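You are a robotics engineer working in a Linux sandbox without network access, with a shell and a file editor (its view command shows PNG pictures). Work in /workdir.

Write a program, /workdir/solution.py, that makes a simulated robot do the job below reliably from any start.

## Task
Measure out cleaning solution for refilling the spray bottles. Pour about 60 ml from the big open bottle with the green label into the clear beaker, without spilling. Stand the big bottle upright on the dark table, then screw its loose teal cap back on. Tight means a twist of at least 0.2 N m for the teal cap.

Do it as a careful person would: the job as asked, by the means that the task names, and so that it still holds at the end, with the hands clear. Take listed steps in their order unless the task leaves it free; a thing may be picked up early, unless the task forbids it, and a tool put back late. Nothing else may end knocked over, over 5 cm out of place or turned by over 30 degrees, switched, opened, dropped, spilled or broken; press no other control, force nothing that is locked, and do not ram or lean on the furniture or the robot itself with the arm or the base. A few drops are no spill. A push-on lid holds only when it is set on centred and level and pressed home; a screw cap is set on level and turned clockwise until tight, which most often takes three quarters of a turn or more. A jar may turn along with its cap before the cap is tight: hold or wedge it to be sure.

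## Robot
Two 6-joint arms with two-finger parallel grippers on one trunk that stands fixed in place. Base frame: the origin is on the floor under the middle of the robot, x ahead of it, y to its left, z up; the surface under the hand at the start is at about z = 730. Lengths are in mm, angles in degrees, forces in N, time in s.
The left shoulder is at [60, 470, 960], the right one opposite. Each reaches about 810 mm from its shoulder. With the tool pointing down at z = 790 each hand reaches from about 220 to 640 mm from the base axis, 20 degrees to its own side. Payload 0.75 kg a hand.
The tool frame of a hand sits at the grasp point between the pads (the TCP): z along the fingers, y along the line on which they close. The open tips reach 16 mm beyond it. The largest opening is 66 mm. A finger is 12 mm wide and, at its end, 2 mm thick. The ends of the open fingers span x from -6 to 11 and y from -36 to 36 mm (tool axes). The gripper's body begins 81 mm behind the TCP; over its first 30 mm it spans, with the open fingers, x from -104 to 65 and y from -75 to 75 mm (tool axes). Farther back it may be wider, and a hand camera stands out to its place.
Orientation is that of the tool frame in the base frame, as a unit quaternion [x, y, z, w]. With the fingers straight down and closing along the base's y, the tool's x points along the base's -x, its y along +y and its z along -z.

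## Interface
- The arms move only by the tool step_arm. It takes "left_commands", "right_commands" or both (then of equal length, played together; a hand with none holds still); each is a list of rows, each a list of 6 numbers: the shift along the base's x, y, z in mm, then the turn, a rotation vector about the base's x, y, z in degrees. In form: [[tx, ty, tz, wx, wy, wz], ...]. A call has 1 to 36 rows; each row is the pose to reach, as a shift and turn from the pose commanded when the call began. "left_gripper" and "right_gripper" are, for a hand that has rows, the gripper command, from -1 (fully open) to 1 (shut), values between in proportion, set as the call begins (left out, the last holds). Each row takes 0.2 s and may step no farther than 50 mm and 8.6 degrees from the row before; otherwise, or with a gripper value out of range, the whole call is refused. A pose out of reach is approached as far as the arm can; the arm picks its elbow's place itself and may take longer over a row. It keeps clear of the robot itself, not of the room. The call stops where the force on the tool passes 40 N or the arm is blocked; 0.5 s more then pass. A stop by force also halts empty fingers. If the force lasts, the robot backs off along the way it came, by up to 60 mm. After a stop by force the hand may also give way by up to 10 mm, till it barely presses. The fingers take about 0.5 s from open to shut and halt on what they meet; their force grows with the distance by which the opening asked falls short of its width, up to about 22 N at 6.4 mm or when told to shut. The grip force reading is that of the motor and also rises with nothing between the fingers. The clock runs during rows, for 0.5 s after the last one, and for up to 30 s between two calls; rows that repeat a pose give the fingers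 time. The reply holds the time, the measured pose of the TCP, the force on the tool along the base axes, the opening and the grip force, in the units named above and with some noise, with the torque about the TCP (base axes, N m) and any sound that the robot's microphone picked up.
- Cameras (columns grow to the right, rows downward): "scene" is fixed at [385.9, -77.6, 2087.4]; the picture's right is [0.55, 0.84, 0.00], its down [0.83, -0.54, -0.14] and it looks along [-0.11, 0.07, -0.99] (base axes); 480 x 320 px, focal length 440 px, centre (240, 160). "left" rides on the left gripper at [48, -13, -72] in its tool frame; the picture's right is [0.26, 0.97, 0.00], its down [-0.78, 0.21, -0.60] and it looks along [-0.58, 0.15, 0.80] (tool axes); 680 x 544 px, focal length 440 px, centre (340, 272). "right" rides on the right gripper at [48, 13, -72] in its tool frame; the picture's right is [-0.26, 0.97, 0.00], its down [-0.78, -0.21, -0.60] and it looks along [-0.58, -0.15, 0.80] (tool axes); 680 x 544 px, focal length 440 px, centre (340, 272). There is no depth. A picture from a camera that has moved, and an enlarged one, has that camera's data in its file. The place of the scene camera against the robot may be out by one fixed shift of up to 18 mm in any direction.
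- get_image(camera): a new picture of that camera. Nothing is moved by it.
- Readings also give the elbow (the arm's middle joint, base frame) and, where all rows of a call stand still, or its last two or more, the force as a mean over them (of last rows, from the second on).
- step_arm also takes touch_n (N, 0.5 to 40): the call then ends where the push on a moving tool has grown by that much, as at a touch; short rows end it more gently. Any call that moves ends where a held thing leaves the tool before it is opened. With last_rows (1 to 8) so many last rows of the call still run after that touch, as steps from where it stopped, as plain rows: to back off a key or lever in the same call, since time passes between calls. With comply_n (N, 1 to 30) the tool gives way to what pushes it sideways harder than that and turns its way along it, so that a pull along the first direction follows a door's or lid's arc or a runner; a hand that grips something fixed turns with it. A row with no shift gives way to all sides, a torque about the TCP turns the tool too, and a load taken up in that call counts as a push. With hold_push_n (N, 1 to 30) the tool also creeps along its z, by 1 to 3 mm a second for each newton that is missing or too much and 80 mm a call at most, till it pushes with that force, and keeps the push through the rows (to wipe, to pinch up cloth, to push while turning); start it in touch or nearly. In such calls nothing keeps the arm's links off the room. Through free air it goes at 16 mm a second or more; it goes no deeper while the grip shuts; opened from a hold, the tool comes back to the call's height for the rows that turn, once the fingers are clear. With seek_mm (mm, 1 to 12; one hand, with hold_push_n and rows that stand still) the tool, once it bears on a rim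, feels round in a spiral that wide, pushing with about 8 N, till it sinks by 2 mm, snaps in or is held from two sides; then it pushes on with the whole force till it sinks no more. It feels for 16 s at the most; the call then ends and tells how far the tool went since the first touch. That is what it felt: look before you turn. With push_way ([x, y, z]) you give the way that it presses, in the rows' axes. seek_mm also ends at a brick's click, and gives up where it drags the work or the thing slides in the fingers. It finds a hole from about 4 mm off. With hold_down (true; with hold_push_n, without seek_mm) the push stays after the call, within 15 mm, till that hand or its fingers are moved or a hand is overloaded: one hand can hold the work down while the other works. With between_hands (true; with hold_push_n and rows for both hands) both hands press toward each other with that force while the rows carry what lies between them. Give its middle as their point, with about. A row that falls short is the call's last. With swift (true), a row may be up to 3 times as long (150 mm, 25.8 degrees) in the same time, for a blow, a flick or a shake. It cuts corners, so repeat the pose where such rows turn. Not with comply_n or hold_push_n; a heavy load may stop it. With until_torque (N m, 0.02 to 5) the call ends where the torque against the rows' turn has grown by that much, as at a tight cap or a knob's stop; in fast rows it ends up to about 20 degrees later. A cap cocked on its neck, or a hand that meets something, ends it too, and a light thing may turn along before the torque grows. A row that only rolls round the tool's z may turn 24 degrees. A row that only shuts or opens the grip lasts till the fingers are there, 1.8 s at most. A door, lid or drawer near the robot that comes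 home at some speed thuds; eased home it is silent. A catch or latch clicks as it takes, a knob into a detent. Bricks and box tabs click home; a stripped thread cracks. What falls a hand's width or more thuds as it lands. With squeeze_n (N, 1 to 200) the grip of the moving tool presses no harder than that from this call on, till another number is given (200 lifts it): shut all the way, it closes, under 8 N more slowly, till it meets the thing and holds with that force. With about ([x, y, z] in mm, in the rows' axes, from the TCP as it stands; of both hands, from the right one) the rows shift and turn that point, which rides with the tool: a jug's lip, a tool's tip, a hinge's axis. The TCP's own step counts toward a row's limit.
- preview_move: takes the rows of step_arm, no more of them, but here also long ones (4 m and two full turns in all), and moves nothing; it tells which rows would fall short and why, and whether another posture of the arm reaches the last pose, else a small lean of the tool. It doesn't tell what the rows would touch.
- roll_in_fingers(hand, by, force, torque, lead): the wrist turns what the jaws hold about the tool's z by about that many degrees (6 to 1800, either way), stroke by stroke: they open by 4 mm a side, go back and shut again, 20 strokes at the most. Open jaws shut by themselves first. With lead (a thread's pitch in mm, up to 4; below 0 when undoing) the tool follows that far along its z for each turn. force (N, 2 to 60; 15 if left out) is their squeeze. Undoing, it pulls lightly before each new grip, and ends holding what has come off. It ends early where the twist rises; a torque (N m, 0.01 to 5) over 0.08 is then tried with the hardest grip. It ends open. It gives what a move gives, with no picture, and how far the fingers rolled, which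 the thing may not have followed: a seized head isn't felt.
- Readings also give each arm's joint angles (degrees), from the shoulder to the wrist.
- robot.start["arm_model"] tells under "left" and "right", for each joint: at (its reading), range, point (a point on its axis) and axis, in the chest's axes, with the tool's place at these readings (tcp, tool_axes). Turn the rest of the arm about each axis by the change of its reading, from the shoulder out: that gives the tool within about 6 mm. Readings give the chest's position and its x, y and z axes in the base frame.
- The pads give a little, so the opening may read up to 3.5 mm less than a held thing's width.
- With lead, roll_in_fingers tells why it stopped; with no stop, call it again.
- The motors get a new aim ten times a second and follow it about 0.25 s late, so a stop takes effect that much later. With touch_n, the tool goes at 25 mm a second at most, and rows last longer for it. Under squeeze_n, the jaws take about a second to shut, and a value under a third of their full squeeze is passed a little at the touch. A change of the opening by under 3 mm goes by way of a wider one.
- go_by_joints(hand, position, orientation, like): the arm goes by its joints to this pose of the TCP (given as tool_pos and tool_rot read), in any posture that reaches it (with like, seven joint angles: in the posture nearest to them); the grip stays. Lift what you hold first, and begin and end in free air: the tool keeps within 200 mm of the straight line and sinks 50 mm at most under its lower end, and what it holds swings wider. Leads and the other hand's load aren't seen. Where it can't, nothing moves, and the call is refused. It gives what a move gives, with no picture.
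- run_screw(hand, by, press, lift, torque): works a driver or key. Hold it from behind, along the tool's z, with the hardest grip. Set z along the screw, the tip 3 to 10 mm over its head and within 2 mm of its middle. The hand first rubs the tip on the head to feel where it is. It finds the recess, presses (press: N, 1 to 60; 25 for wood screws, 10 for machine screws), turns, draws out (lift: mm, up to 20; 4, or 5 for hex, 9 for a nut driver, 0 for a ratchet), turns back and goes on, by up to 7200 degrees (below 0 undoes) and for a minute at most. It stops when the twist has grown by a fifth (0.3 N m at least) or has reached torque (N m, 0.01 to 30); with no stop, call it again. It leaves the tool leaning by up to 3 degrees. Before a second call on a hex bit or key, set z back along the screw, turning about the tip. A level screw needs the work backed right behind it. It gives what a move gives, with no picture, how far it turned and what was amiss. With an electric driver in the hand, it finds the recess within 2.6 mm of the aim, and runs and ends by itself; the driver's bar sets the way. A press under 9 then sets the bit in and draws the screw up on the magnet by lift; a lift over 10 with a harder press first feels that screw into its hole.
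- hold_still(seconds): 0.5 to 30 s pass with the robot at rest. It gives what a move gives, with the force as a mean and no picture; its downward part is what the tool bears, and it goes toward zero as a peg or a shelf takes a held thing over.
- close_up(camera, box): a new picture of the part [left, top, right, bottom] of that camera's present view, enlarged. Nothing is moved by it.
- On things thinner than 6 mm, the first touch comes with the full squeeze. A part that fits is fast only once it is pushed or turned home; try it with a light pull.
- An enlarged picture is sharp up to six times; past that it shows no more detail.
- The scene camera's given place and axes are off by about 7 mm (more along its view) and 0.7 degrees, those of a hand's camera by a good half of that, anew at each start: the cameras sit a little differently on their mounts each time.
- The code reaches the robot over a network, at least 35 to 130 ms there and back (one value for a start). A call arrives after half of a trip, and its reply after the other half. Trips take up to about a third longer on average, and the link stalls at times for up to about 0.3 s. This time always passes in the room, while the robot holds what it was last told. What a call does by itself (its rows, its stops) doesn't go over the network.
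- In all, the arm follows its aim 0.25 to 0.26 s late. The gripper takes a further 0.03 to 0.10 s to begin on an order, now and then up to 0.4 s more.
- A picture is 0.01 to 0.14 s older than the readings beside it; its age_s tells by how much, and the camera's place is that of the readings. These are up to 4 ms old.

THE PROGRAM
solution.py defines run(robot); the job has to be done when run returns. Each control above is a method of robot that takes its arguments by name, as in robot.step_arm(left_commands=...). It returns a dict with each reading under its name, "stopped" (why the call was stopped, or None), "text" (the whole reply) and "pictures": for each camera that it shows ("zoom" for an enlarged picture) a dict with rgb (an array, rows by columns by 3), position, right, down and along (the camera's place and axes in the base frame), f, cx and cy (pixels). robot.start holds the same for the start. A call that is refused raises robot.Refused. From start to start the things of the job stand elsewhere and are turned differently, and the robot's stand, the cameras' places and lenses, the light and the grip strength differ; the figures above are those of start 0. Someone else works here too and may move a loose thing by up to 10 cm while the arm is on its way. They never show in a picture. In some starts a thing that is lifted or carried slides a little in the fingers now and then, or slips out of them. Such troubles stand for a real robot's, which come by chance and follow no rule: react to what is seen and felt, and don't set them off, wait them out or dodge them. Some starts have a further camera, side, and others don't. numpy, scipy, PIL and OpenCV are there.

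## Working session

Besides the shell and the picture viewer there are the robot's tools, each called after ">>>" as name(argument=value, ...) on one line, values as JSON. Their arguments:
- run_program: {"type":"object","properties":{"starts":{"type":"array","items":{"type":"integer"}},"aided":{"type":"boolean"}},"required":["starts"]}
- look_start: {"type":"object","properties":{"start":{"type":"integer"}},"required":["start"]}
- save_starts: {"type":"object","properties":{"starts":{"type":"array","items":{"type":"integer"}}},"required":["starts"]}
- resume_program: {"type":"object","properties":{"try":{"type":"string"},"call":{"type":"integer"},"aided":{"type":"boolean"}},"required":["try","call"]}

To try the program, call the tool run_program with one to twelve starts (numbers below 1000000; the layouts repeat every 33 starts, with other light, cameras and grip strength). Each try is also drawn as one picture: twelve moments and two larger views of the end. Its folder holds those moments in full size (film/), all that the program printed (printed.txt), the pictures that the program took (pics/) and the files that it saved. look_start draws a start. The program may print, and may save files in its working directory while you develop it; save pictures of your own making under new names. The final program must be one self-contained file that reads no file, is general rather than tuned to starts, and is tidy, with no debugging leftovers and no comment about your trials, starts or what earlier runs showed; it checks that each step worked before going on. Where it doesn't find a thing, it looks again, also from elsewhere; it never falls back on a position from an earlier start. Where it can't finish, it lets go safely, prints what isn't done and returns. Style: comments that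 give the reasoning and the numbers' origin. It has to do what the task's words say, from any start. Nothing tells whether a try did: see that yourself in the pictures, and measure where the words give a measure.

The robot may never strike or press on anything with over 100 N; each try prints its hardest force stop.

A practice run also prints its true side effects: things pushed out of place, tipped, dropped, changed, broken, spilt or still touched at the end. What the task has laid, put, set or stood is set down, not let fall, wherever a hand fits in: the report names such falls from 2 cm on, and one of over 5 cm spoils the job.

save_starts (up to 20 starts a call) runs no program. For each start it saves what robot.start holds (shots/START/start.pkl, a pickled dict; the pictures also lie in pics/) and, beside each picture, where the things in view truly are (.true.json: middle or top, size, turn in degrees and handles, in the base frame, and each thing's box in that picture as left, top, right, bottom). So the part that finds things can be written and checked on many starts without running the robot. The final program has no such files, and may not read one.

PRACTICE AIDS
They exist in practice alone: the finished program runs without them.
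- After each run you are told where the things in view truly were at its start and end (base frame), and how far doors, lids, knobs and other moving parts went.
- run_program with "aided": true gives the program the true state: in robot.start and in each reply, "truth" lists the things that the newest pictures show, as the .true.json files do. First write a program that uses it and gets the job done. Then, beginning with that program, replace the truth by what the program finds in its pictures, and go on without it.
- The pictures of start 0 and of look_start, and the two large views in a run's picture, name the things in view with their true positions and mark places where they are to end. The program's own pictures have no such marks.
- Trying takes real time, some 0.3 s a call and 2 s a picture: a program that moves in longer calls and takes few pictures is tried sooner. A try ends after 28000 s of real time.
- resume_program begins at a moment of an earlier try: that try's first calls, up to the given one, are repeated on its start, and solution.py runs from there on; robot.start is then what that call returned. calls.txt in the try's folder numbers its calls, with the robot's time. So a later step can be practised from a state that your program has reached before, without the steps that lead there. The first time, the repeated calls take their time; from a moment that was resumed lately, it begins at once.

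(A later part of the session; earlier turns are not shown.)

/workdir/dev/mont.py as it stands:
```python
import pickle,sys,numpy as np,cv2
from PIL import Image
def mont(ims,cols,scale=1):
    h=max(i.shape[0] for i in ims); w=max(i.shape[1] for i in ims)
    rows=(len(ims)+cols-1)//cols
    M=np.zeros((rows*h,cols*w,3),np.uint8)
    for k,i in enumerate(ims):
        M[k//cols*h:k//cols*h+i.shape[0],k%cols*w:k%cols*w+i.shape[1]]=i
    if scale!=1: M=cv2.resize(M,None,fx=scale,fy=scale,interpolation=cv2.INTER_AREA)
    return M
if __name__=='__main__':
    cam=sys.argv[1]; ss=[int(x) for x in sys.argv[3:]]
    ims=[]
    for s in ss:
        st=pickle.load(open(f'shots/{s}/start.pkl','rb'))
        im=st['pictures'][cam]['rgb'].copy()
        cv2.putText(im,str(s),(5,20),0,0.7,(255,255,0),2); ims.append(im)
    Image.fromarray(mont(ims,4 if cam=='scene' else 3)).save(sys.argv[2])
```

```bash
cd /workdir && cat src/85_cap.py src/90_job.py; cat runs/040_start219/notes.txt | cut -c1-220
```

```text
# ---------------------------------------------------------------- capping

NECK_GAP = 50.0                # a held cap this far over the neck leaves the camera a view of it
# Measured: a centred cap sinks 8.6 mm over the neck before the thread, whose pitch is 3 mm, takes it.
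SINK, THREAD_PITCH = 8.6, 3.0
ROLL_LIMIT = 168.0             # of the last joint, with some degrees to spare
# 0.2 N m are asked for. The twist grows by 0.015 N m a degree once the cap is home, and the
# fingers slip at about 0.5. One reading is up to 0.08 off, so it must be higher than a mean of five.
TIGHT_NM, SURELY_NM = 0.34, 0.26


def turning_rooms(table, turner):
    """For a hand to bring the cap down on the bottle's neck."""
    for gap in (NECK_GAP, -SINK - THREAD_PITCH):
        pose = Pinch(turner, CAP, tool_axes(0, 90)).pose(table.places[BOTTLE] + (BOTTLE.height + gap) * UP)
        yield from table.rooms(turner, [pose], OVERHAND, [BOTTLE, CAP])


def reaches_cap(table, arm, enough=NEEDED):
    pinches = sorted(Pinch.options(table, [arm], CAP), key=lambda option: option[0])
    return any(all(room > enough for room in pinch.rooms(table)) for _, pinch in pinches)


def upright(arm):
    """The tool's axes turned straight down."""
    return tool_axes(bearing(arm.pose()[1][:, 1]) - 90, 90)


def cap_in_hand(arm):
    """The held cap's foot in the tool frame."""
    position, axes = arm.pose()
    expected = Pinch.POINT + [0, 0, Pinch.HEIGHTS[CAP] + 3]       # it slides out more often than in
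    foot, support = fit_outline([arm.look()], CAP, position + axes @ expected, (6, 2, 8), axes * [-1, 1, -1])
    note("held", len(arm.body.robot.log) - 1, (foot - position) @ axes - expected, support)
    if support < SURE:
        raise Failure("the cap doesn't sit level in the fingers")
    return (foot - position) @ axes * [1, 0, 1]        # the fingers centre it between them


def find_neck(table, pinch):
    """Bring the held cap over the neck, and wind the wrist back for screwing. Returns the neck's top,
    seen from two opposite sides, which cancels the errors of the hand's camera."""
    arm, foot = pinch.arm, table.places[BOTTLE]
    arm.move(*Pinch(arm, CAP, upright(arm)).pose(foot + (BOTTLE.height + NECK_GAP) * UP))
    views = []
    for rolled in (10, -ROLL_LIMIT):
        arm.roll(rolled - arm.rolled(), hold=1)
        pinch.check_hold()
        views.append(arm.look(foot + 150 * UP, 26))
        views[-1].hidden |= widen(teal(log_colours(views[-1])), 6)
    return table.locate(BOTTLE, views, foot, (9, 9, 6), NECK) + BOTTLE.height * UP


def seat_cap(pinch, neck):
    """Lower the cap lightly; True once it has sunk over the neck, on which it has about 1 mm of play.
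    Slid along the rim it would tip in the fingers, so it is lifted and tried again, on a spiral."""
    arm = pinch.arm
    inward = bearing(arm.shoulder - neck)
    for k in range(12):
        # Pressing pushes the hand 1.5 mm outward. The golden angle spreads the tries evenly.
        aside = 0.75 * heading(inward) + np.sqrt(k) * heading(inward + 137.5 * (k - 1))
        held, axes = cap_in_hand(arm), upright(arm)
        on_rim = neck + aside - axes @ held
        arm.move(on_rim + 14 * UP, axes, step=8)
        arm.move(on_rim + 4 * UP, axes, step=3)
        arm.centre(on_rim)
        note("over neck", k, on_rim - arm.pose()[0])
        arm.press(on_rim, axes, 5)
        note("pressed", arm.pose()[0] - on_rim)
        pinch.check_hold()
        if on_rim[2] - arm.pose()[0][2] > 0.6 * SINK:
            return True
        arm.move(on_rim + 25 * UP, axes, step=5)
        pinch.check_hold()
    return False


def regrip(pinch, neck):
    """Take the cap anew half a turn back, where the fingers again miss its tab and its hinge."""
    arm = pinch.arm
    arm.relax()
    arm.set_grip(-0.3)
    arm.roll(-180)
    slid = arm.pose()[0][2] - pinch.pose(neck - (SINK + THREAD_PITCH) * UP)[0][2]
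    note("slid", slid)
    if slid > 4:
        arm.shift(-slid * UP, step=3)
    pinch.close()


def screw_cap(pinch, neck):
    """Turn clockwise till the twist has grown enough over that of the free thread. A cap that jams
    within three quarters of a turn is cocked: it is turned back and lifted, and the answer is False."""
    arm, position = pinch.arm, pinch.arm.pose()[0]
    twists, turned, firmness = [], 0.0, 2
    for _ in range(24):
        # Light pressure starts the thread, and the hand follows it down.
        with suppress(Stopped):
            arm.press(position, upright(arm), firmness)
        for _ in range(6):
            free = np.median(twists[:12]) if len(twists) > 3 else 0.1
            step = 5 if twists and twists[-1] > free + 0.06 else 15
            with suppress(Stopped):
                if arm.rolled() + step > ROLL_LIMIT:
                    regrip(pinch, neck)
                arm.roll(step, step=8.1, hold=1)
                turned += step
            twists.append(np.array(arm.read("torque")) @ -arm.pose()[1][:, 2])
            note("turn", turned, twists[-1], arm.pose()[0] - position, arm.read("width"), firmness)
            pinch.check_hold()
            if twists[-1] > free + TIGHT_NM or (len(twists) > 5 and np.mean(twists[-5:]) > free + SURELY_NM):
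                if turned > 270:
                    return True
                arm.roll(-turned)
                arm.shift(30 * UP, step=5)
                return False
        if turned > 270 and min(twists[-4:]) > free + 0.06:
            firmness = min(firmness + 6, 26)       # the bottle turns along: press it harder on the table
    raise Failure("the cap doesn't get tight")


# ---------------------------------------------------------------- the job

ATTEMPTS = 5
# The room asked for the hand that holds the bottle while the other caps it: in full, tight, or no such hand.
HOLDER_NEEDS = (NEEDED, NEEDED / 2, None)


class Job:
    def __init__(self, robot):
        self.body = Body(robot)
        self.arms = list(self.body.arms.values())
        self.table = None
        self.calibrated = False
        self.volume, self.poured, self.seated, self.tight = 0.0, False, False, False
        self.first_shots = [(arm, arm.angles(), robot.start["pictures"][arm.hand]) for arm in self.arms]

    def survey(self, attempt):
        """Look the table over; each further attempt does so from somewhat other places."""
        aside = 30 * (attempt > 0) * heading(100 * attempt)
        lookouts = np.array(LOOKOUTS) + np.append(aside, [aside[1] / 2, 0])
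        for arm in self.arms:
            park(arm)
        tiles = scene_tiles(self.body)
        shots = [shot for arm in self.arms for shot in tour(arm, lookouts)]
        if not self.calibrated:
            shots = self.first_shots + shots
            calibrate(self.body, tiles, shots)
            self.calibrated = True
        views = [self.body.scene_view(tile) for tile in tiles] + [shot_view(*shot) for shot in shots]
        self.table = Table(self.body, Survey(views))
        note("places", *self.table.places.values(), "tab", self.table.tab)

    def arms_by_cap(self):
        return sorted(self.arms, key=lambda arm: np.linalg.norm(self.table.places[CAP] - arm.shoulder))

    def plan_bottle_spot(self, grasp, start, rooms=lambda table: [], needs=HOLDER_NEEDS):
        """Where to stand the bottle so that it can be capped, best by the hand on the cap's side."""
        table, cap = self.table, self.table.places[CAP]
        for holder_needs, turner in product(needs, self.arms_by_cap()):
            def all_rooms(then):
                yield from turning_rooms(then, turner)
                if holder_needs:
                    yield Hold.plan(then, [turner.other], holder_needs)[1] + NEEDED - holder_needs
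                yield from rooms(then)
                if not reaches_cap(then, turner):
                    yield -np.inf

            # The turning hand has the shorter reach, and needs some 170 mm to fetch the cap with ease.
            options = [(cost + max(0, 170 - np.linalg.norm(spot - cap)) / 3, spot)
                       for cost, spot in spots(330, 70 * np.sign(turner.shoulder[1]), 175)]
            plan = plan_spot(table, grasp, start, options, all_rooms)
            if plan:
                return plan
        return None

    def move_bottle(self, rooms=lambda table: [], needs=HOLDER_NEEDS):
        """Stand the bottle where both hands reach it, by its neck if there is no room beside it; False if
        there is no such place."""
        table = self.table
        for grasp, _ in (SideGrasp.plan(table, self.arms), Pinch.plan(table, self.arms, BOTTLE)):
            plan = grasp and self.plan_bottle_spot(grasp, grasp.pose(table.places[BOTTLE]), rooms, needs)
            if plan:
                note("move bottle", type(grasp).__name__, grasp.arm.hand, plan[1])
                grasp.take(table)
                plan[0].put(table, plan[1])
                return True
        return False

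    def plan_pour(self, table):
        """The grasp and the pour of the hand that has more room for them, and that room."""
        plans = [(None, None, -np.inf)]
        for arm in self.arms:
            grasp, grasp_room = SideGrasp.plan(table, [arm])
            if grasp:
                pour, pour_room = Pour.plan(table, arm, grasp.pose(table.places[BOTTLE]))
                plans.append((grasp, pour, min(grasp_room, pour_room)))
        return max(plans, key=lambda plan: plan[2])

    def measure_out(self):
        table = self.table
        grasp, pour, room = self.plan_pour(table)
        if not pour and self.move_bottle(lambda then: [self.plan_pour(then)[2]]):
            grasp, pour, room = self.plan_pour(table)
        setting = pour and self.plan_bottle_spot(pour.grasp, pour.upright(table.places[BEAKER]))
        if not setting:
            raise Failure("there is no room to pour and to stand the bottle")
        watcher, (hover, lookout) = grasp.arm.other, pour.plan_watch(table)[0]
        note("pour", grasp.arm.hand, pour.sense, room, "spot", setting[1])
        grasp.take(table)
        grasp.carry(table, pour.upright(table.places[BEAKER]))
        grasp.arm.relax()
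        watcher.jump(*hover, OVERHAND)
        table.check_standing()
        watcher.move(*lookout)
        watcher.relax()
        gauge = Gauge(table, watcher, self.volume)
        try:
            pour.run(table, gauge)
        finally:
            self.volume = max(self.volume, pour.volume)
        self.poured = self.volume > WANTED_ML - 8
        grasp.right()
        withdraw(watcher)
        setting[0].put(table, setting[1])
        if not self.poured:
            raise Failure("only %.0f ml came out" % self.volume)

    def turners(self):
        """The hands that can fetch the cap and turn it on the neck, each with the other's hold on the bottle
        or None; the best first. The bottle never stands quite as planned, so less room will do."""
        table = self.table
        pairs = [(arm, Hold.plan(table, [arm.other], 0)[0]) for arm in self.arms_by_cap()
                 if min(turning_rooms(table, arm)) > NEEDED / 2 and reaches_cap(table, arm, NEEDED / 2)]
        return sorted(pairs, key=lambda pair: pair[1] is None)

    def move_cap(self, turner, holder):
        """Lay the cap where the turning hand can take it upright; False if there is no such place."""
        table = self.table
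        pinch, _ = Pinch.plan(table, [turner], CAP, enough=NEEDED / 2)
        plan = pinch and plan_spot(table, pinch, pinch.pose(table.places[CAP]), spots(350, 270 * np.sign(turner.shoulder[1]), 175),
                                   lambda then: [Pinch.plan(then, [turner], CAP, [0], holder)[1]])
        if plan:
            note("move cap", turner.hand, pinch.axes[:, 2], plan[1])
            pinch.take(table)
            plan[0].put(table, plan[1])
            table.find_tab()
        return bool(plan)

    def prepare_capping(self):
        """Move the bottle or the cap till a hand can take the cap upright and turn it on the neck. Unheld,
        the bottle may turn along, so a place where it can be held is sought, if need be where the cap lies."""
        if not any(hold for _, hold in self.turners()) and not self.move_bottle(needs=HOLDER_NEEDS[:2]):
            if self.move_cap(self.arms_by_cap()[0], None):
                self.move_bottle(needs=HOLDER_NEEDS[:2])
        for _ in range(4):
            for turner, hold in self.turners():
                holder = hold and hold.solid(self.table)
                pinch, _ = Pinch.plan(self.table, [turner], CAP, [0], holder)
                if pinch:
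                    return pinch, hold
                if self.move_cap(turner, holder):
                    break
            else:
                if not self.move_bottle():
                    break
        raise Failure("there is no room to cap the bottle")

    def close_bottle(self):
        table = self.table
        pinch, hold = self.prepare_capping()
        note("cap", pinch.arm.hand, bearing(pinch.axes[:, 1]) - 90, "held" if hold else "FREE")
        if hold:
            hold.take(table)
            hold.arm.relax()
        pinch.take(table)
        pinch.arm.move(*pinch.hover(table.places[CAP]), step=15)
        pinch.check_hold()
        pinch.arm.roll(-pinch.arm.rolled())
        for _ in range(3):
            neck = find_neck(table, pinch)
            self.seated = seat_cap(pinch, neck)
            self.seated = self.tight = self.seated and screw_cap(pinch, neck)
            if self.tight:
                pinch.release()
                return hold and hold.release()
        raise Failure("the cap doesn't go over the neck")

    def inspect(self):
        """See the bottle standing with its cap on; if it was missed once, as far off as it may have been moved."""
        table = self.table
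        table.check([BOTTLE], 12 + table.doubts.get(BOTTLE, 0))
        table.places[CAP] = table.places[BOTTLE] + (BOTTLE.height - SINK - THREAD_PITCH) * UP
        table.check([CAP])

    def put_away(self, grasp):
        """Set down what a hand holds: straight below, or at a free place nearby, or else where it came from."""
        table, arm, shape = self.table, grasp.arm, grasp.shape
        if shape is CAP and grasp.axes[2, 2] < -0.99:
            arm.shift(max(0, TABLE_Z + 210 - arm.pose()[0][2]) * UP)
            arm.roll(-arm.rolled())
        position, axes = arm.pose()
        grasp = grasp.turned(bearing(axes[:, 1]) - bearing(grasp.axes[:, 1]))
        below = above(position - grasp.pose(np.zeros(3))[0], 0)
        if min(table.imagine(shape, below).standing_room(shape),
               *table.rooms(arm, [(position, axes), grasp.pose(below)], grasp.posture, [shape])) > 0:
            arm.move(*min(grasp.pose(below + 18 * UP), (position, axes), key=lambda pose: pose[0][2]), step=10)
            return grasp.lower(table, below)
        # Lifted a little, it is clear of whatever it was near.
        plan = plan_spot(table, grasp, (position + 100 * UP, axes), spots(*table.places[shape][:2], 250), lambda then: [])
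        if plan is None:
            table.doubts = dict.fromkeys(table.doubts, 0.0)
        grasp, spot = plan or (grasp, table.places[shape])
        grasp.put(table, spot)

    def clear_hand(self, arm):
        grasp = arm.grasp
        if grasp is None:
            return withdraw(arm)
        standing = arm.pose()[0][2] < grasp.pose(above((0, 0), 8))[0][2]
        if standing or not grasp.holds() or (grasp.shape is CAP and self.seated):
            return grasp.release()
        self.put_away(grasp)

    def clear_hands(self):
        """After a mishap: the bottle upright first, then the other hand away, then the bottle down."""
        arms = sorted(self.arms, key=lambda arm: isinstance(arm.grasp, SideGrasp))
        if isinstance(arms[1].grasp, SideGrasp) and abs(roll_of(arms[1])) > 4:
            persist(arms[1].grasp.right)
        return all([persist(lambda: self.clear_hand(arm)) for arm in arms])


def persist(step, tries=4):
    for _ in range(tries):
        try:
            step()
            return True
        except Failure as failure:
            print("While clearing the hands:", failure)
    return False


def run(robot):
    job = Job(robot)
    KEEP["job"] = job
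    for attempt in range(ATTEMPTS):
        try:
            if not job.tight:
                job.survey(attempt)
                if not job.poured:
                    job.measure_out()
                job.close_bottle()
            job.inspect()
            print("Done: %.0f ml are in the beaker, and the bottle stands capped." % job.volume)
            return
        except Failure as failure:
            print("Attempt %d: %s" % (attempt + 1, failure))
            note("FAILURE", len(robot.log) - 1, str(failure))
        if not job.clear_hands():
            print("Not done: a hand found no safe way to let go and withdraw.")
            break
        if job.seated and not job.tight:
            break
    if not job.poured:
        print("Not done: the beaker holds about %.0f ml, not %.0f." % (job.volume, WANTED_ML))
    print("Not done: " + ("the capped bottle isn't seen standing." if job.tight else "the cap isn't screwed on tight."))
seen bottle 1.0
locate bottle 68 [-0.56 -1.67  0.  ] 0.8
seen cap 1.0
locate cap 69 [1.11 0.19 0.  ] 0.76
seen beaker 1.0
locate beaker 70 [-0.74 -1.11  0.  ] 0.83
places [406.94 -52.17 730.  ] [ 276.61 -198.81  730.  ] [292.76 113.39 730.  ] tab 70.23
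pour right -1 24.65 spot [355. -70. 730.]
seen bottle 1.0
locate bottle 73 [0. 0. 0.] 0.8
seen cap 1.0
locate cap 74 [0.15 0.   0.  ] 0.76
seen beaker 1.0
locate beaker 75 [0. 0. 0.] 0.83
locate bottle 77 [-2.41  0.37  0.83] 0.53
seen cap 0.32
seen beaker 1.0
locate beaker 79 [0. 0. 0.] 0.83
locate bottle 81 [ 3.33  0.56 -0.22] 0.56
seen cap 0.0
seen beaker 1.0
locate beaker 83 [0. 0. 0.] 0.83
locate bottle 85 [-0.22  0.22  0.89] 0.42
over [-0.54  0.75 -0.17]
down [ 0.5  -0.12 -1.45]
close bottle 57.7
slide 89 -0.5 67.5
seen cap 0.49
locate cap 90 [-0.3  0.   0. ] 0.83
seen beaker 1.0
locate beaker 91 [0. 0. 0.] 0.83
slide 93 0.0 67.0
slide 95 0.0 67.0
seen cap 0.64
locate cap 96 [0. 0. 0.] 0.76
seen beaker 1.0
locate beaker 97 [0. 0. 0.] 0.83
slide 99 0.5 66.5
slide 101 9.5 57.5
seen cap 0.0
seen beaker 0.77
locate beaker 105 [-0.44  0.44  0.  ] 0.78
locate beaker 108 [0.26 2.25 1.81] 0.76
locate beaker 109 [ 0.   -0.33 -0.17] 0.74
mouth 113 [ -1.22   1.02 -14.41] 0.39
aim [-13.86  20.15  24.53]
mouth 118 [-0.08  0.5   0.59] 0.39
aim [-0.09 -1.53 -4.61]
mouth 121 [-0.07 -0.14 -0.36] 0.38
aim [ 0.63 -1.44 -4.98]
locate beaker 123 [0.   0.17 0.5 ] 0.73
locate beaker 125 [0.   0.23 0.  ] 0.73
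pour 125 143.2 71.49 0.0 1.5
locate beaker 127 [-0.23  0.47  0.  ] 0.73
pour 127 144.2 72.54 0.0 1.5
locate beaker 129 [0.   0.23 0.  ] 0.73
pour 129 145.2 74.15 0.0 1.5
locate beaker 131 [0.   0.23 0.  ] 0.73
pour 131 146.2 75.7 0.0 1.5
locate beaker 133 [0.   0.23 0.  ] 0.73
pour 133 147.4 77.38 0.0 1.5
locate beaker 135 [0.   0.23 0.  ] 0.73
pour 135 148.3 78.4 0.0 1.5
locate beaker 137 [-0.23  0.47  0.  ] 0.73
pour 137 149.3 80.46 0.0 1.5
locate beaker 139 [0.   0.23 0.  ] 0.69
pour 139 150.3 81.65 0.0 1.5
locate beaker 141 [0.   0.47 0.  ] 0.68
pour 141 151.3 83.3 0.0 1.5
pour 145 152.3 84.75 24.37 0.0
flow 9.89 35.25 1.4
pour 149 153.4 84.82 35.25 0.8
flow 7.96 43.4 0.99
locate beaker 156 [ 0.    0.33 -0.33] 0.68
rest 54.07
slide 166 7.0 60.0
seen cap 0.0
seen beaker 0.64
locate beaker 168 [0.   0.59 0.  ] 0.84
slide 170 7.0 60.0
slide 172 7.0 60.0
seen cap 0.0
seen beaker 1.0
locate beaker 174 [ 0.44 -0.89  0.  ] 0.86
slide 176 7.0 60.0
put [-0.16  1.04  0.85]
seen bottle 1.0
locate bottle 191 [-1.11 -0.99  0.  ] 0.81
cap right -90.0 held
seen bottle 1.0
locate bottle 193 [0. 0. 0.] 0.82
seen cap 1.0
locate cap 194 [0.3 0.  0. ] 0.76
seen beaker 0.92
locate beaker 195 [-0.15 -0.15  0.  ] 0.85
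locate bottle 197 [-0.09 -0.37 -1.11] 0.61
seen cap 1.0
locate cap 198 [0. 0. 0.] 0.76
seen beaker 0.88
locate beaker 199 [0. 0. 0.] 0.86
locate bottle 201 [-0.33 -2.67  1.89] 0.57
seen cap 1.0
locate cap 202 [0. 0. 0.] 0.76
seen beaker 0.65
locate beaker 203 [-0.3   1.04  0.  ] 0.85
locate bottle 205 [ 0.    3.33 -1.11] 0.47
over [ 0.36  0.3  -0.17]
down [-0.88  0.32  0.43]
close bottle 58.7
seen cap 0.0
seen beaker 0.77
locate beaker 212 [ 0.3  -0.59  0.  ] 0.89
locate cap 214 [-0.44 -0.44  0.  ] 0.75
locate cap 216 [0.09 0.37 0.  ] 0.81
locate cap 218 [-0.17 -0.17  0.  ] 0.75
down [ 0.19 -0.54  0.08]
close cap 24.8
locate bottle 227 [0.   0.33 0.  ] 0.68
held 228 [-0.3  -0.3  -2.96] 0.75
over neck 0 [-0.32  0.71 -2.23]
pressed [ 1.16  0.5  -0.43]
held 235 [-0.59 -0.44 -2.52] 0.75
over neck 1 [ 0.16 -0.1  -1.95]
pressed [ 0.13  0.68 -0.99]
held 242 [-0.44 -0.3  -2.81] 0.75
over neck 2 [-0.71 -0.25 -4.99]
pressed [ 0.14  0.75 -0.96]
held 251 [-1.04 -0.59 -1.78] 0.71
over neck 3 [ 0.7   0.6  -2.66]
pressed [ 0.82  1.52 -1.9 ]
held 259 [-1.04 -0.59 -1.78] 0.71
over neck 4 [ 0.09 -0.04 -5.5 ]
pressed [ 0.54  0.81 -1.4 ]
held 267 [-1.04 -0.59 -1.78] 0.72
over neck 5 [-0.21 -0.13 -3.9 ]
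pressed [ 0.57  0.84 -2.13]
held 276 [-1.48 -0.74 -1.19] 0.64
over neck 6 [-0.18  0.86 -1.61]
pressed [ 0.53  1.32 -2.15]
held 284 [-1.48 -0.74 -1.19] 0.63
over neck 7 [0.28 0.72 0.83]
pressed [ 0.28  0.79 -2.6 ]
held 292 [-1.48 -0.74 -1.19] 0.66
over neck 8 [ 0.68  0.13 -2.34]
pressed [ 1.84  1.13 -2.56]
held 300 [-1.63 -0.74 -1.04] 0.63
over neck 9 [ 0.72  0.48 -4.26]
pressed [ 0.2   0.39 -2.22]
held 309 [-1.63 -0.74 -1.04] 0.64
over neck 10 [ 0.04  0.81 -2.47]
pressed [ 1.5   1.22 -2.95]
held 317 [-1.63 -0.74 -1.04] 0.65
over neck 11 [ 0.08  0.84 -0.52]
pressed [ 1.15  1.59 -2.4 ]
locate bottle 329 [0.33 1.17 0.  ] 0.62
held 330 [-1.33 -0.74 -1.48] 0.67
over neck 0 [-0.04 -0.06 -2.25]
pressed [ 0.69  1.53 -3.55]
held 338 [-3.11 -1.48  1.33] 0.46
over neck 1 [-0.04  0.07 -2.74]
pressed [  0.25   0.73 -12.56]
turn 15.0 0.02 [0.57 0.79 0.1 ] 24.1 2
turn 30.0 0.05 [0.77 0.9  0.11] 24.1 2
turn 45.0 0.08 [0.86 1.09 0.09] 24.1 2
turn 60.0 0.12 [1.06 1.19 0.2 ] 24.1 2
turn 75.0 0.05 [1.26 1.1  0.29] 24.1 2
turn 90.0 0.07 [1.36 1.11 0.3 ] 24.1 2
turn 105.0 0.08 [1.26 0.91 0.02] 24.1 2
turn 120.0 0.06 [0.38 0.51 0.  ] 24.1 2
turn 135.0 0.07 [ 0.09  0.2  -0.11] 24.1 2
turn 150.0 0.04 [ 0.2   0.12 -0.21] 24.1 2
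turn 165.0 0.01 [ 0.19  0.11 -0.19] 24.0 2
turn 180.0 0.03 [ 0.19  0.02 -0.19] 24.0 2
turn 195.0 0.07 [ 0.37  0.1  -0.2 ] 24.0 2
turn 210.0 0.06 [ 0.37 -0.02 -0.2 ] 24.0 2
turn 225.0 0.12 [ 0.47  0.1  -0.2 ] 24.0 2
turn 230.0 0.1 [ 0.49  0.09 -0.2 ] 24.0 2
turn 245.0 0.1 [ 0.69  0.18 -0.21] 24.0 2
turn 260.0 0.1 [ 1.08  0.29 -0.3 ] 24.0 2
turn 275.0 0.1 [ 0.88  0.09 -0.4 ] 24.0 2
turn 290.0 0.08 [ 0.78 -0.13 -1.23] 24.0 2
turn 305.0 0.1 [ 0.68 -0.24 -1.32] 24.0 2
turn 320.0 0.07 [ 0.58 -0.24 -1.42] 24.0 2
turn 335.0 0.04 [ 0.59 -0.24 -1.52] 24.0 2
slid 3.25
close cap 24.3
turn 350.0 0.06 [ 0.21 -0.31 -0.13] 24.3 2
turn 365.0 0.11 [ 0.1  -0.31 -0.4 ] 24.3 2
turn 380.0 0.07 [ 0.09 -0.3  -0.49] 24.3 2
turn 395.0 0.08 [ 0.17 -0.52 -0.79] 24.3 2
turn 410.0 0.11 [ 0.08 -0.62 -0.99] 24.3 2
turn 425.0 0.09 [-0.01 -0.71 -1.09] 24.3 2
turn 440.0 0.12 [-0.13 -0.74 -1.29] 24.3 2
turn 445.0 0.11 [-0.01 -0.73 -1.31] 24.3 2
turn 460.0 0.16 [-0.02 -0.54 -1.43] 24.3 2
turn 465.0 0.09 [-0.02 -0.54 -1.43] 24.3 2
turn 480.0 0.11 [-0.01 -0.52 -1.53] 24.3 2
turn 495.0 0.11 [-0.01 -0.52 -1.73] 24.3 2
turn 510.0 0.09 [ 0.08 -0.53 -1.83] 24.3 2
slid 4.05
close cap 23.6
turn 525.0 0.05 [-0.34 -0.95 -6.64] 23.6 2
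turn 540.0 0.07 [-0.52 -0.83 -6.74] 23.6 2
turn 555.0 0.03 [-0.62 -0.83 -6.85] 23.6 2
turn 570.0 0.04 [-0.74 -0.76 -6.95] 23.6 2
turn 585.0 0.08 [-0.75 -0.57 -7.04] 23.6 2
turn 600.0 0.04 [-0.85 -0.47 -7.14] 23.6 2
turn 615.0 0.05 [-0.56 -0.33 -7.32] 23.6 2
turn 630.0 0.06 [-0.48 -0.26 -7.5 ] 23.6 2
turn 645.0 0.02 [-0.57 -0.34 -7.6 ] 23.6 2
turn 660.0 0.06 [-0.56 -0.43 -7.7 ] 23.6 2
turn 675.0 0.02 [-0.57 -0.45 -7.8 ] 23.6 2
turn 690.0 0.09 [-0.28 -0.33 -7.99] 23.6 2
slid -2.64
close cap 24.0
turn 705.0 0.04 [ 0.23  0.07 -6.38] 24.0 2
turn 720.0 0.17 [ 0.13 -0.05 -6.38] 24.0 2
turn 725.0 0.34 [ 0.22 -0.05 -6.47] 24.0 2
turn 730.0 0.35 [ 0.23 -0.14 -6.5 ] 24.0 2
turn 735.0 0.41 [ 0.34 -0.12 -6.5 ] 24.0 2
seen bottle 1.0
locate bottle 435 [0.   0.67 0.  ] 0.94
seen cap 1.0
locate cap 436 [0.15 0.44 0.  ] 0.64
```

```bash
cd /workdir && ls runs/040_start219 runs/040_start219/film | head -40; cat dev/lg.py | head -60; python3 dev/lg.py runs/040_start219 2>&1 | awk '$1>=218 && $1<=345' | cut -c1-170 | head -140
```

```text
runs/040_start219:
calls.txt
film
film.png
keep.pkl
log.pkl
notes.txt
pics
printed.txt
solution.py

runs/040_start219/film:
00_0s.png
01_22s.png
02_45s.png
03_91s.png
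04_119s.png
05_151s.png
06_178s.png
07_224s.png
08_282s.png
09_349s.png
10_434s.png
11_527s.png
import pickle,sys,numpy as np,cv2,glob
from PIL import Image
from mont import mont
np.set_printoptions(suppress=True,linewidth=200,precision=2)
def load(run):
    d=glob.glob(f'/workdir/runs/{run}*')[0] if '/' not in run else run
    return pickle.load(open(d+'/log.pkl','rb'))
def pics(L): return [(i,k.get('camera'),n,list(o['pictures'].values())[0]) for i,(n,k,o) in enumerate(L) if n in('get_image','close_up')]
def state(L,i):
    s={}
    for n,k,o in L[:i+1]: s.update(o)
    return s
def sheet(ims,cols,scale=1,out='/tmp/a.png'):
    o=[]
    for t,im in ims:
        im=np.ascontiguousarray(im).copy(); cv2.putText(im,str(t),(5,22),0,0.7,(255,255,0),2); o.append(im)
    Image.fromarray(mont(o,cols,scale)).save(out)
if __name__=='__main__':
    L=load(sys.argv[1]); P=pics(L)
    if len(sys.argv)==2: print(' '.join(f"{i}{c[0]}{'z' if n=='close_up' else ''}" for i,c,n,p in P))
    else:
        D={i:p for i,c,n,p in P}
        sheet([(i,D[int(i)]['rgb']) for i in sys.argv[4:]],int(sys.argv[2]),float(sys.argv[3]))
def restore(run):
    """log, body, view(i) with the calibration that the run kept"""
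    import core
    d=glob.glob(f'/workdir/runs/{run}*')[0]; L=load(d); K=pickle.load(open(d+'/keep.pkl','rb'))
    class R: start=K.get('start',L[0][2])
    b=core.Body(R)
    b.scene.position,b.scene.axes,A=K['cal']
    for a,x in zip(b.arms.values(),A):
        a.offsets,a.camera_place,a.camera_axes=x[:3]
        if len(x)>3: a.base_shift=x[3]
    def view(i):
        b.readings=state(L,i); n,k,o=L[i]; p=list(o['pictures'].values())[0]
        if k['camera']=='scene': return b.scene_view(p)
        a=b.arms[k['camera']]; v=a.view(p); v.hidden=core.finger_mask(a,p,a.read('width')); return v
    return L,b,view
def rings(v,c,prof,col=(255,0,0),im=None,n=48,A=None):
    im=np.ascontiguousarray(v.rgb).copy() if im is None else im
    a=np.linspace(0,2*np.pi,n,endpoint=False)
    for r,z in prof:
        for p in v.project(np.array([c[0],c[1],730+z])+r*np.stack([np.cos(a),np.sin(a),0*a],1)):
            if np.abs(p).max()<5000: cv2.circle(im,tuple(int(x) for x in np.round(p*8)),6,col,-1,cv2.LINE_AA,3)
    return im
def crop(im,u,h,s=1):
    u=np.int32(u); im=np.pad(im,((h,h),(h,h),(0,0))); u=np.clip(u,0,[im.shape[1]-2*h,im.shape[0]-2*h])
    return cv2.resize(im[u[1]:u[1]+2*h,u[0]:u[0]+2*h],None,fx=s,fy=s,interpolation=cv2.INTER_CUBIC)
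def draw(v,shape,foot,axes=np.eye(3),im=None,col=(255,0,0)):
    im=np.ascontiguousarray(v.rgb).copy() if im is None else im
    for p in v.project(shape.outline(v,foot,axes,60)[0]):
        if np.abs(p).max()<5000: cv2.circle(im,tuple(int(x) for x in np.round(p*8)),7,col,-1,cv2.LINE_AA,3)
    return im
def commands(L,b,hand):
    """per moving call: index, commanded angles, readings, friction torques"""
    import core
    from scipy.spatial.transform import Rotation
    a=b.arms[hand]; cmd=None; out=[]; st={}
    for i,(n,k,o) in enumerate(L):
        st.update(o); b.readings=st
```

```bash
cd /workdir && cat src/55_outline.py src/60_table.py
```

```text
# ---------------------------------------------------------------- fitting outlines

def edge_field(view, shape):
    """Each pixel's edge as a vector of twice its angle, so that dark-to-light and light-to-dark count
    alike, and of length up to 1, so that a faint edge of glass counts nearly as much as a shadow's."""
    image = log_colours(view, 1.0)
    if shape is CAP:               # its colour tells it from its shadow and from the fingers
        image = np.clip(image[..., 1:2] - image[..., :1], 0, 0.5)
    slope = np.atleast_3d(cv2.Sobel(image, -1, 1, 0) + 1j * cv2.Sobel(image, -1, 0, 1)) / 8
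    power = (np.abs(slope) ** 2).sum(2)
    grain = 0.05 ** 2 if shape is CAP else max(6 * np.median(power), 0.015 ** 2)
    field = (slope ** 2).sum(2) / (power + grain) * ~view.hidden
    return np.dstack([field.real, field.imag]).astype(np.float32)


def fit_outline(views, shape, foot, reach, axes=np.eye(3)):
    """Shift the shape, by up to reach (three lengths along its axes), till its outline lies on edges
    in all views. Returns its foot, and the share of its outline that edges bear out."""
    fields = [edge_field(view, shape) for view in views]
    reach = np.array(reach, float)
    while True:
        spacing = reach.max() / 6
        shifts = np.stack(np.meshgrid(*[spacing * np.arange(-n, n + 1) for n in np.ceil(reach / spacing - 0.01)]), -1)
        shifts = shifts.reshape(-1, 3) @ axes.T
        score, count, last = np.zeros(len(shifts)), 0, spacing < 0.25
        for view, field in zip(views, fields):
            points, normals = shape.outline(view, foot, axes)
            seen = view.shows(view.project(points), 2)
            if seen.any():
                points, (across, down) = points[seen], normals[seen].T
                size = view.f / np.median((points - view.position) @ view.axes[2])      # pixels a millimetre
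                edges = sample(blur(field, np.clip(0.5 * spacing * size, 0.7, 12)), view.project(points + shifts[:, None]))
                score += edges[..., 0] @ (across ** 2 - down ** 2) + edges[..., 1] @ (2 * across * down)
                count += len(points)
        foot = foot + shifts[score.argmax()]
        if last:
            return foot, score.max() / max(count, 30)
        reach = np.minimum(reach, 2 * spacing)


def label_top(view, foot, axes):
    """How high over this foot the label ends on the bottle's near wall, or None. Even under glare it
    has an eighth more green for its red than the wall over it."""
    heights = np.arange(20, 95, 0.5)
    towards = bearing((view.position - foot) @ axes)
    wall = BOTTLE.radius * np.array([heading(towards + off) for off in range(-60, 61, 2)]) + heights[:, None, None] * UP
    pixels, colours = view.project(foot + wall @ axes.T), log_colours(view)
    tint = sample(colours[..., 1] - colours[..., 0], pixels)
    label = (tint > np.median(tint[heights > 75]) + 0.12) & view.inside(pixels)
    tops = [heights[column][-1] for column in label.T if column.sum() > 6]
    return np.median(tops) if len(tops) > 4 else None


def tab_bearing(view, foot):
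    """The line from the flip lid's hinge to its tab: there the cap's outline bulges, by 1 and 2 mm."""
    points, normals = CAP.outline(view, foot, np.eye(3))
    size = view.f / np.linalg.norm(foot - view.position)
    normals *= np.sign(((view.project(points) - view.project(points.mean(0))) * normals).sum(1))[:, None]
    pixels = view.project(points)[:, None] + size * np.linspace(-1, 3, 17)[:, None] * normals[:, None]
    colours = log_colours(view)
    tint = np.clip(sample(colours[..., 1] - colours[..., 0], pixels), 0, 0.3)
    bearings = np.arctan2(*(points - foot)[:, 1::-1].T)
    bulge = tint.sum(1)[view.shows(pixels).all(1)]
    return np.degrees(np.angle((bulge - bulge.mean()) @ np.exp(2j * bearings[view.shows(pixels).all(1)]))) / 2


# ---------------------------------------------------------------- the table and the room on it

TALL, LOW = 125.0, 35.0        # what is taken for the height of other things: spray bottles, and flat things
NEEDED, AMPLE = 8.0, 30.0      # room (mm): the least that covers the errors, and more than which is no better
SURE = 0.3                     # of a thing's outline, edges bear out 0.5 or more if it is there, else 0.3 at most


class Table:
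    """Where the things of the job stand, and what else is in the way."""

    def __init__(self, body, survey):
        self.body = body
        self.places, self.doubts, self.tab = {}, {}, 0.0
        allowed, own = IN_REACH, np.zeros(PLAN_SHAPE, bool)
        # The least scores lie midway between those of the thing itself and of anything else.
        for shape, find, least in ((BOTTLE, survey.bottle, 0.55), (CAP, survey.cap, 0.45), (BEAKER, survey.beaker, 0.35)):
            place, score = find(allowed)
            if score < least:
                raise Failure("the %s wasn't found" % shape.name)
            self.places[shape] = place
            allowed = allowed & ~near(place, shape.radius + 10)
            own |= near(place, shape.radius + 18)
        top, occupied, tall = survey.ground()
        self.to_edge = distances(~top)
        self.clutter = [(TALL, distances(tall & ~own)), (LOW, distances(occupied & top & ~own))]
        self.check(self.places, 10)
        self.find_tab()

    def clearance(self, points, radii=0.0, without=()):
        """The least gap between some balls and the robot's plate or what stands on the table."""
        heights = points[:, 2] - TABLE_Z
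        gaps = [np.maximum(points[:, 0] - PLATE_X, points[:, 2] - PLATE_TOP)]
        gaps += [np.maximum(sample(plan, plan_pixels(points)), heights - top) for top, plan in self.clutter]
        for shape, place in self.places.items():
            if shape not in without:
                radius = shape.radius + self.doubts.get(shape, 0)
                gaps.append(np.maximum(np.linalg.norm((points - place)[:, :2], axis=1) - radius, heights - shape.height))
        return (np.min(gaps, 0) - radii).min()

    def rooms(self, arm, poses, posture, without=(), load=None, other=None):
        """The room of an arm, step by step on the straight lines through these poses. The load is
        given as points in the tool frame, the other arm as balls."""
        angles = posture
        for position, axes in poses[:1] + [pose for ends in zip(poses, poses[1:]) for pose in line(*ends, 40, 20)]:
            before, angles = angles, arm.solve(position, axes, angles)
            if angles is None or (before is not posture and np.abs(angles - before).max() > 90):
                yield -np.inf
                return
            points, radii = arm.solid(angles)
            yield min(arm.ease(angles, load is not None), self.clearance(points, radii, without))
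            yield 2.5 * (points[len(FINGER_ENDS):, 2].min() - TABLE_Z)       # heights are known best
            if load is not None:
                yield self.clearance(position + load @ axes.T, 0, without)
            if other is not None:
                yield (cdist(points, other[0]) - radii[:, None] - other[1]).min() - 15       # both may be off

    def standing_room(self, shape):
        """The room round a thing at its place, from the table's edge too."""
        edge = sample(self.to_edge, plan_pixels(self.places[shape])[None])[0] - shape.radius
        return min(edge, self.clearance(self.places[shape] + shape.mesh(), 0, [shape]))

    def imagine(self, shape, place):
        """The table as it would be with this thing at that place."""
        table = copy(self)
        table.places = {**self.places, shape: place}
        return table

    def locate(self, shape, views, foot, reach, part=None):
        """A thing's foot, by its outline or a part of that in these views."""
        found, support = fit_outline(views, part or shape, foot, reach)
        note("locate", shape.name, len(self.body.robot.log) - 1, found - foot, support)
        if support < SURE:
            self.doubts[shape] = 100.0             # as far as someone may have moved it
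            raise Failure("the %s isn't where it was" % shape.name)
        return found

    def scene_view(self, point, radius):
        """The scene camera's close-up, with what the arms hide marked."""
        view = self.body.look(point, radius)
        mask = np.zeros(view.hidden.shape, np.uint8)
        for arm in self.body.arms.values():
            points, radii = arm.solid(arm.angles())
            sizes = (radii + 16) * view.f / ((points - view.position) @ view.axes[2])
            for pixel, size in zip(view.project(points), sizes):
                cv2.circle(mask, (int(pixel[0]), int(pixel[1])), int(size), 1, -1)
        view.hidden = mask > 0
        return view

    def check(self, shapes, reach=8):
        """See from above that these things are still at their places, unless an arm hides them."""
        for shape in shapes:
            foot = self.places[shape]
            view = self.scene_view(foot + UP * shape.height / 2, shape.radius + shape.height / 4 + reach)
            note("seen", shape.name, view.shows(view.project(shape.outline(view, foot, np.eye(3))[0])).mean())
            if view.shows(view.project(shape.outline(view, foot, np.eye(3))[0])).mean() > 0.4:
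                self.places[shape] = self.locate(shape, [view], foot, (reach, reach, 0))

    def check_standing(self):
        """Check all things that no hand holds, and that aren't known to have gone."""
        held = [arm.grasp.shape for arm in self.body.arms.values() if arm.grasp]
        self.check([shape for shape in self.places if shape not in held and shape not in self.doubts])

    def find_tab(self):
        self.tab = tab_bearing(self.scene_view(self.places[CAP] + 12 * UP, 25), self.places[CAP])


def distances(mask):
    """For each spot of the plan, the distance to the mask in mm."""
    return np.minimum(cv2.distanceTransform((~mask).view(np.uint8), cv2.DIST_L2, 5) * PLAN_MM, 1000)


def choose(options, rooms, enough=NEEDED):
    """Of the options (cost, choice), the choice whose least room less its cost is greatest, and that
    room; no choice if none has enough room."""
    best, best_room, best_score = None, -np.inf, -np.inf
    for cost, choice in sorted(options, key=lambda option: option[0]):
        least, needed = AMPLE, max(enough, best_score + cost + 2)
        if least < needed:
            break
        for room in rooms(choice):
            least = min(least, room)
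            if least < needed:
                break
        else:
            best, best_room, best_score = choice, least, least - cost
    return best, best_room
```

```bash
cd /workdir && python3 dev/lg.py 040_start219; python3 dev/lg.py 040_start219 4 0.6 225 227 228 235 251 276 300 317 327 329 330 338
```

```text
3sz 4sz 5sz 6sz 7sz 8sz 9sz 10sz 11sz 14l 17l 20l 23l 26l 29l 32l 35l 38l 42r 45r 48r 51r 54r 57r 60r 63r 66r 68sz 69sz 70sz 71sz 73sz 74sz 75sz 77r 78sz 79sz 81r 82sz 83sz 85r 89r 90sz 91sz 93r 95r 96sz 97sz 99r 101r 104sz 105sz 108lz 109lz 110lz 112lz 113sz 117lz 118sz 120lz 121sz 123lz 125lz 127lz 129lz 131lz 133lz 135lz 137lz 139lz 141lz 143lz 144lz 145lz 147lz 148lz 149lz 151lz 152lz 153lz 156lz 157lz 158lz 159lz 166r 167sz 168sz 170r 172r 173sz 174sz 176r 191sz 193sz 194sz 195sz 197l 198sz 199sz 201l 202sz 203sz 205l 211sz 212sz 214r 216r 218r 225rz 227rz 228r 235r 242r 251r 259r 267r 276r 284r 292r 300r 309r 317r 327rz 329rz 330r 338r 435sz 436sz
```

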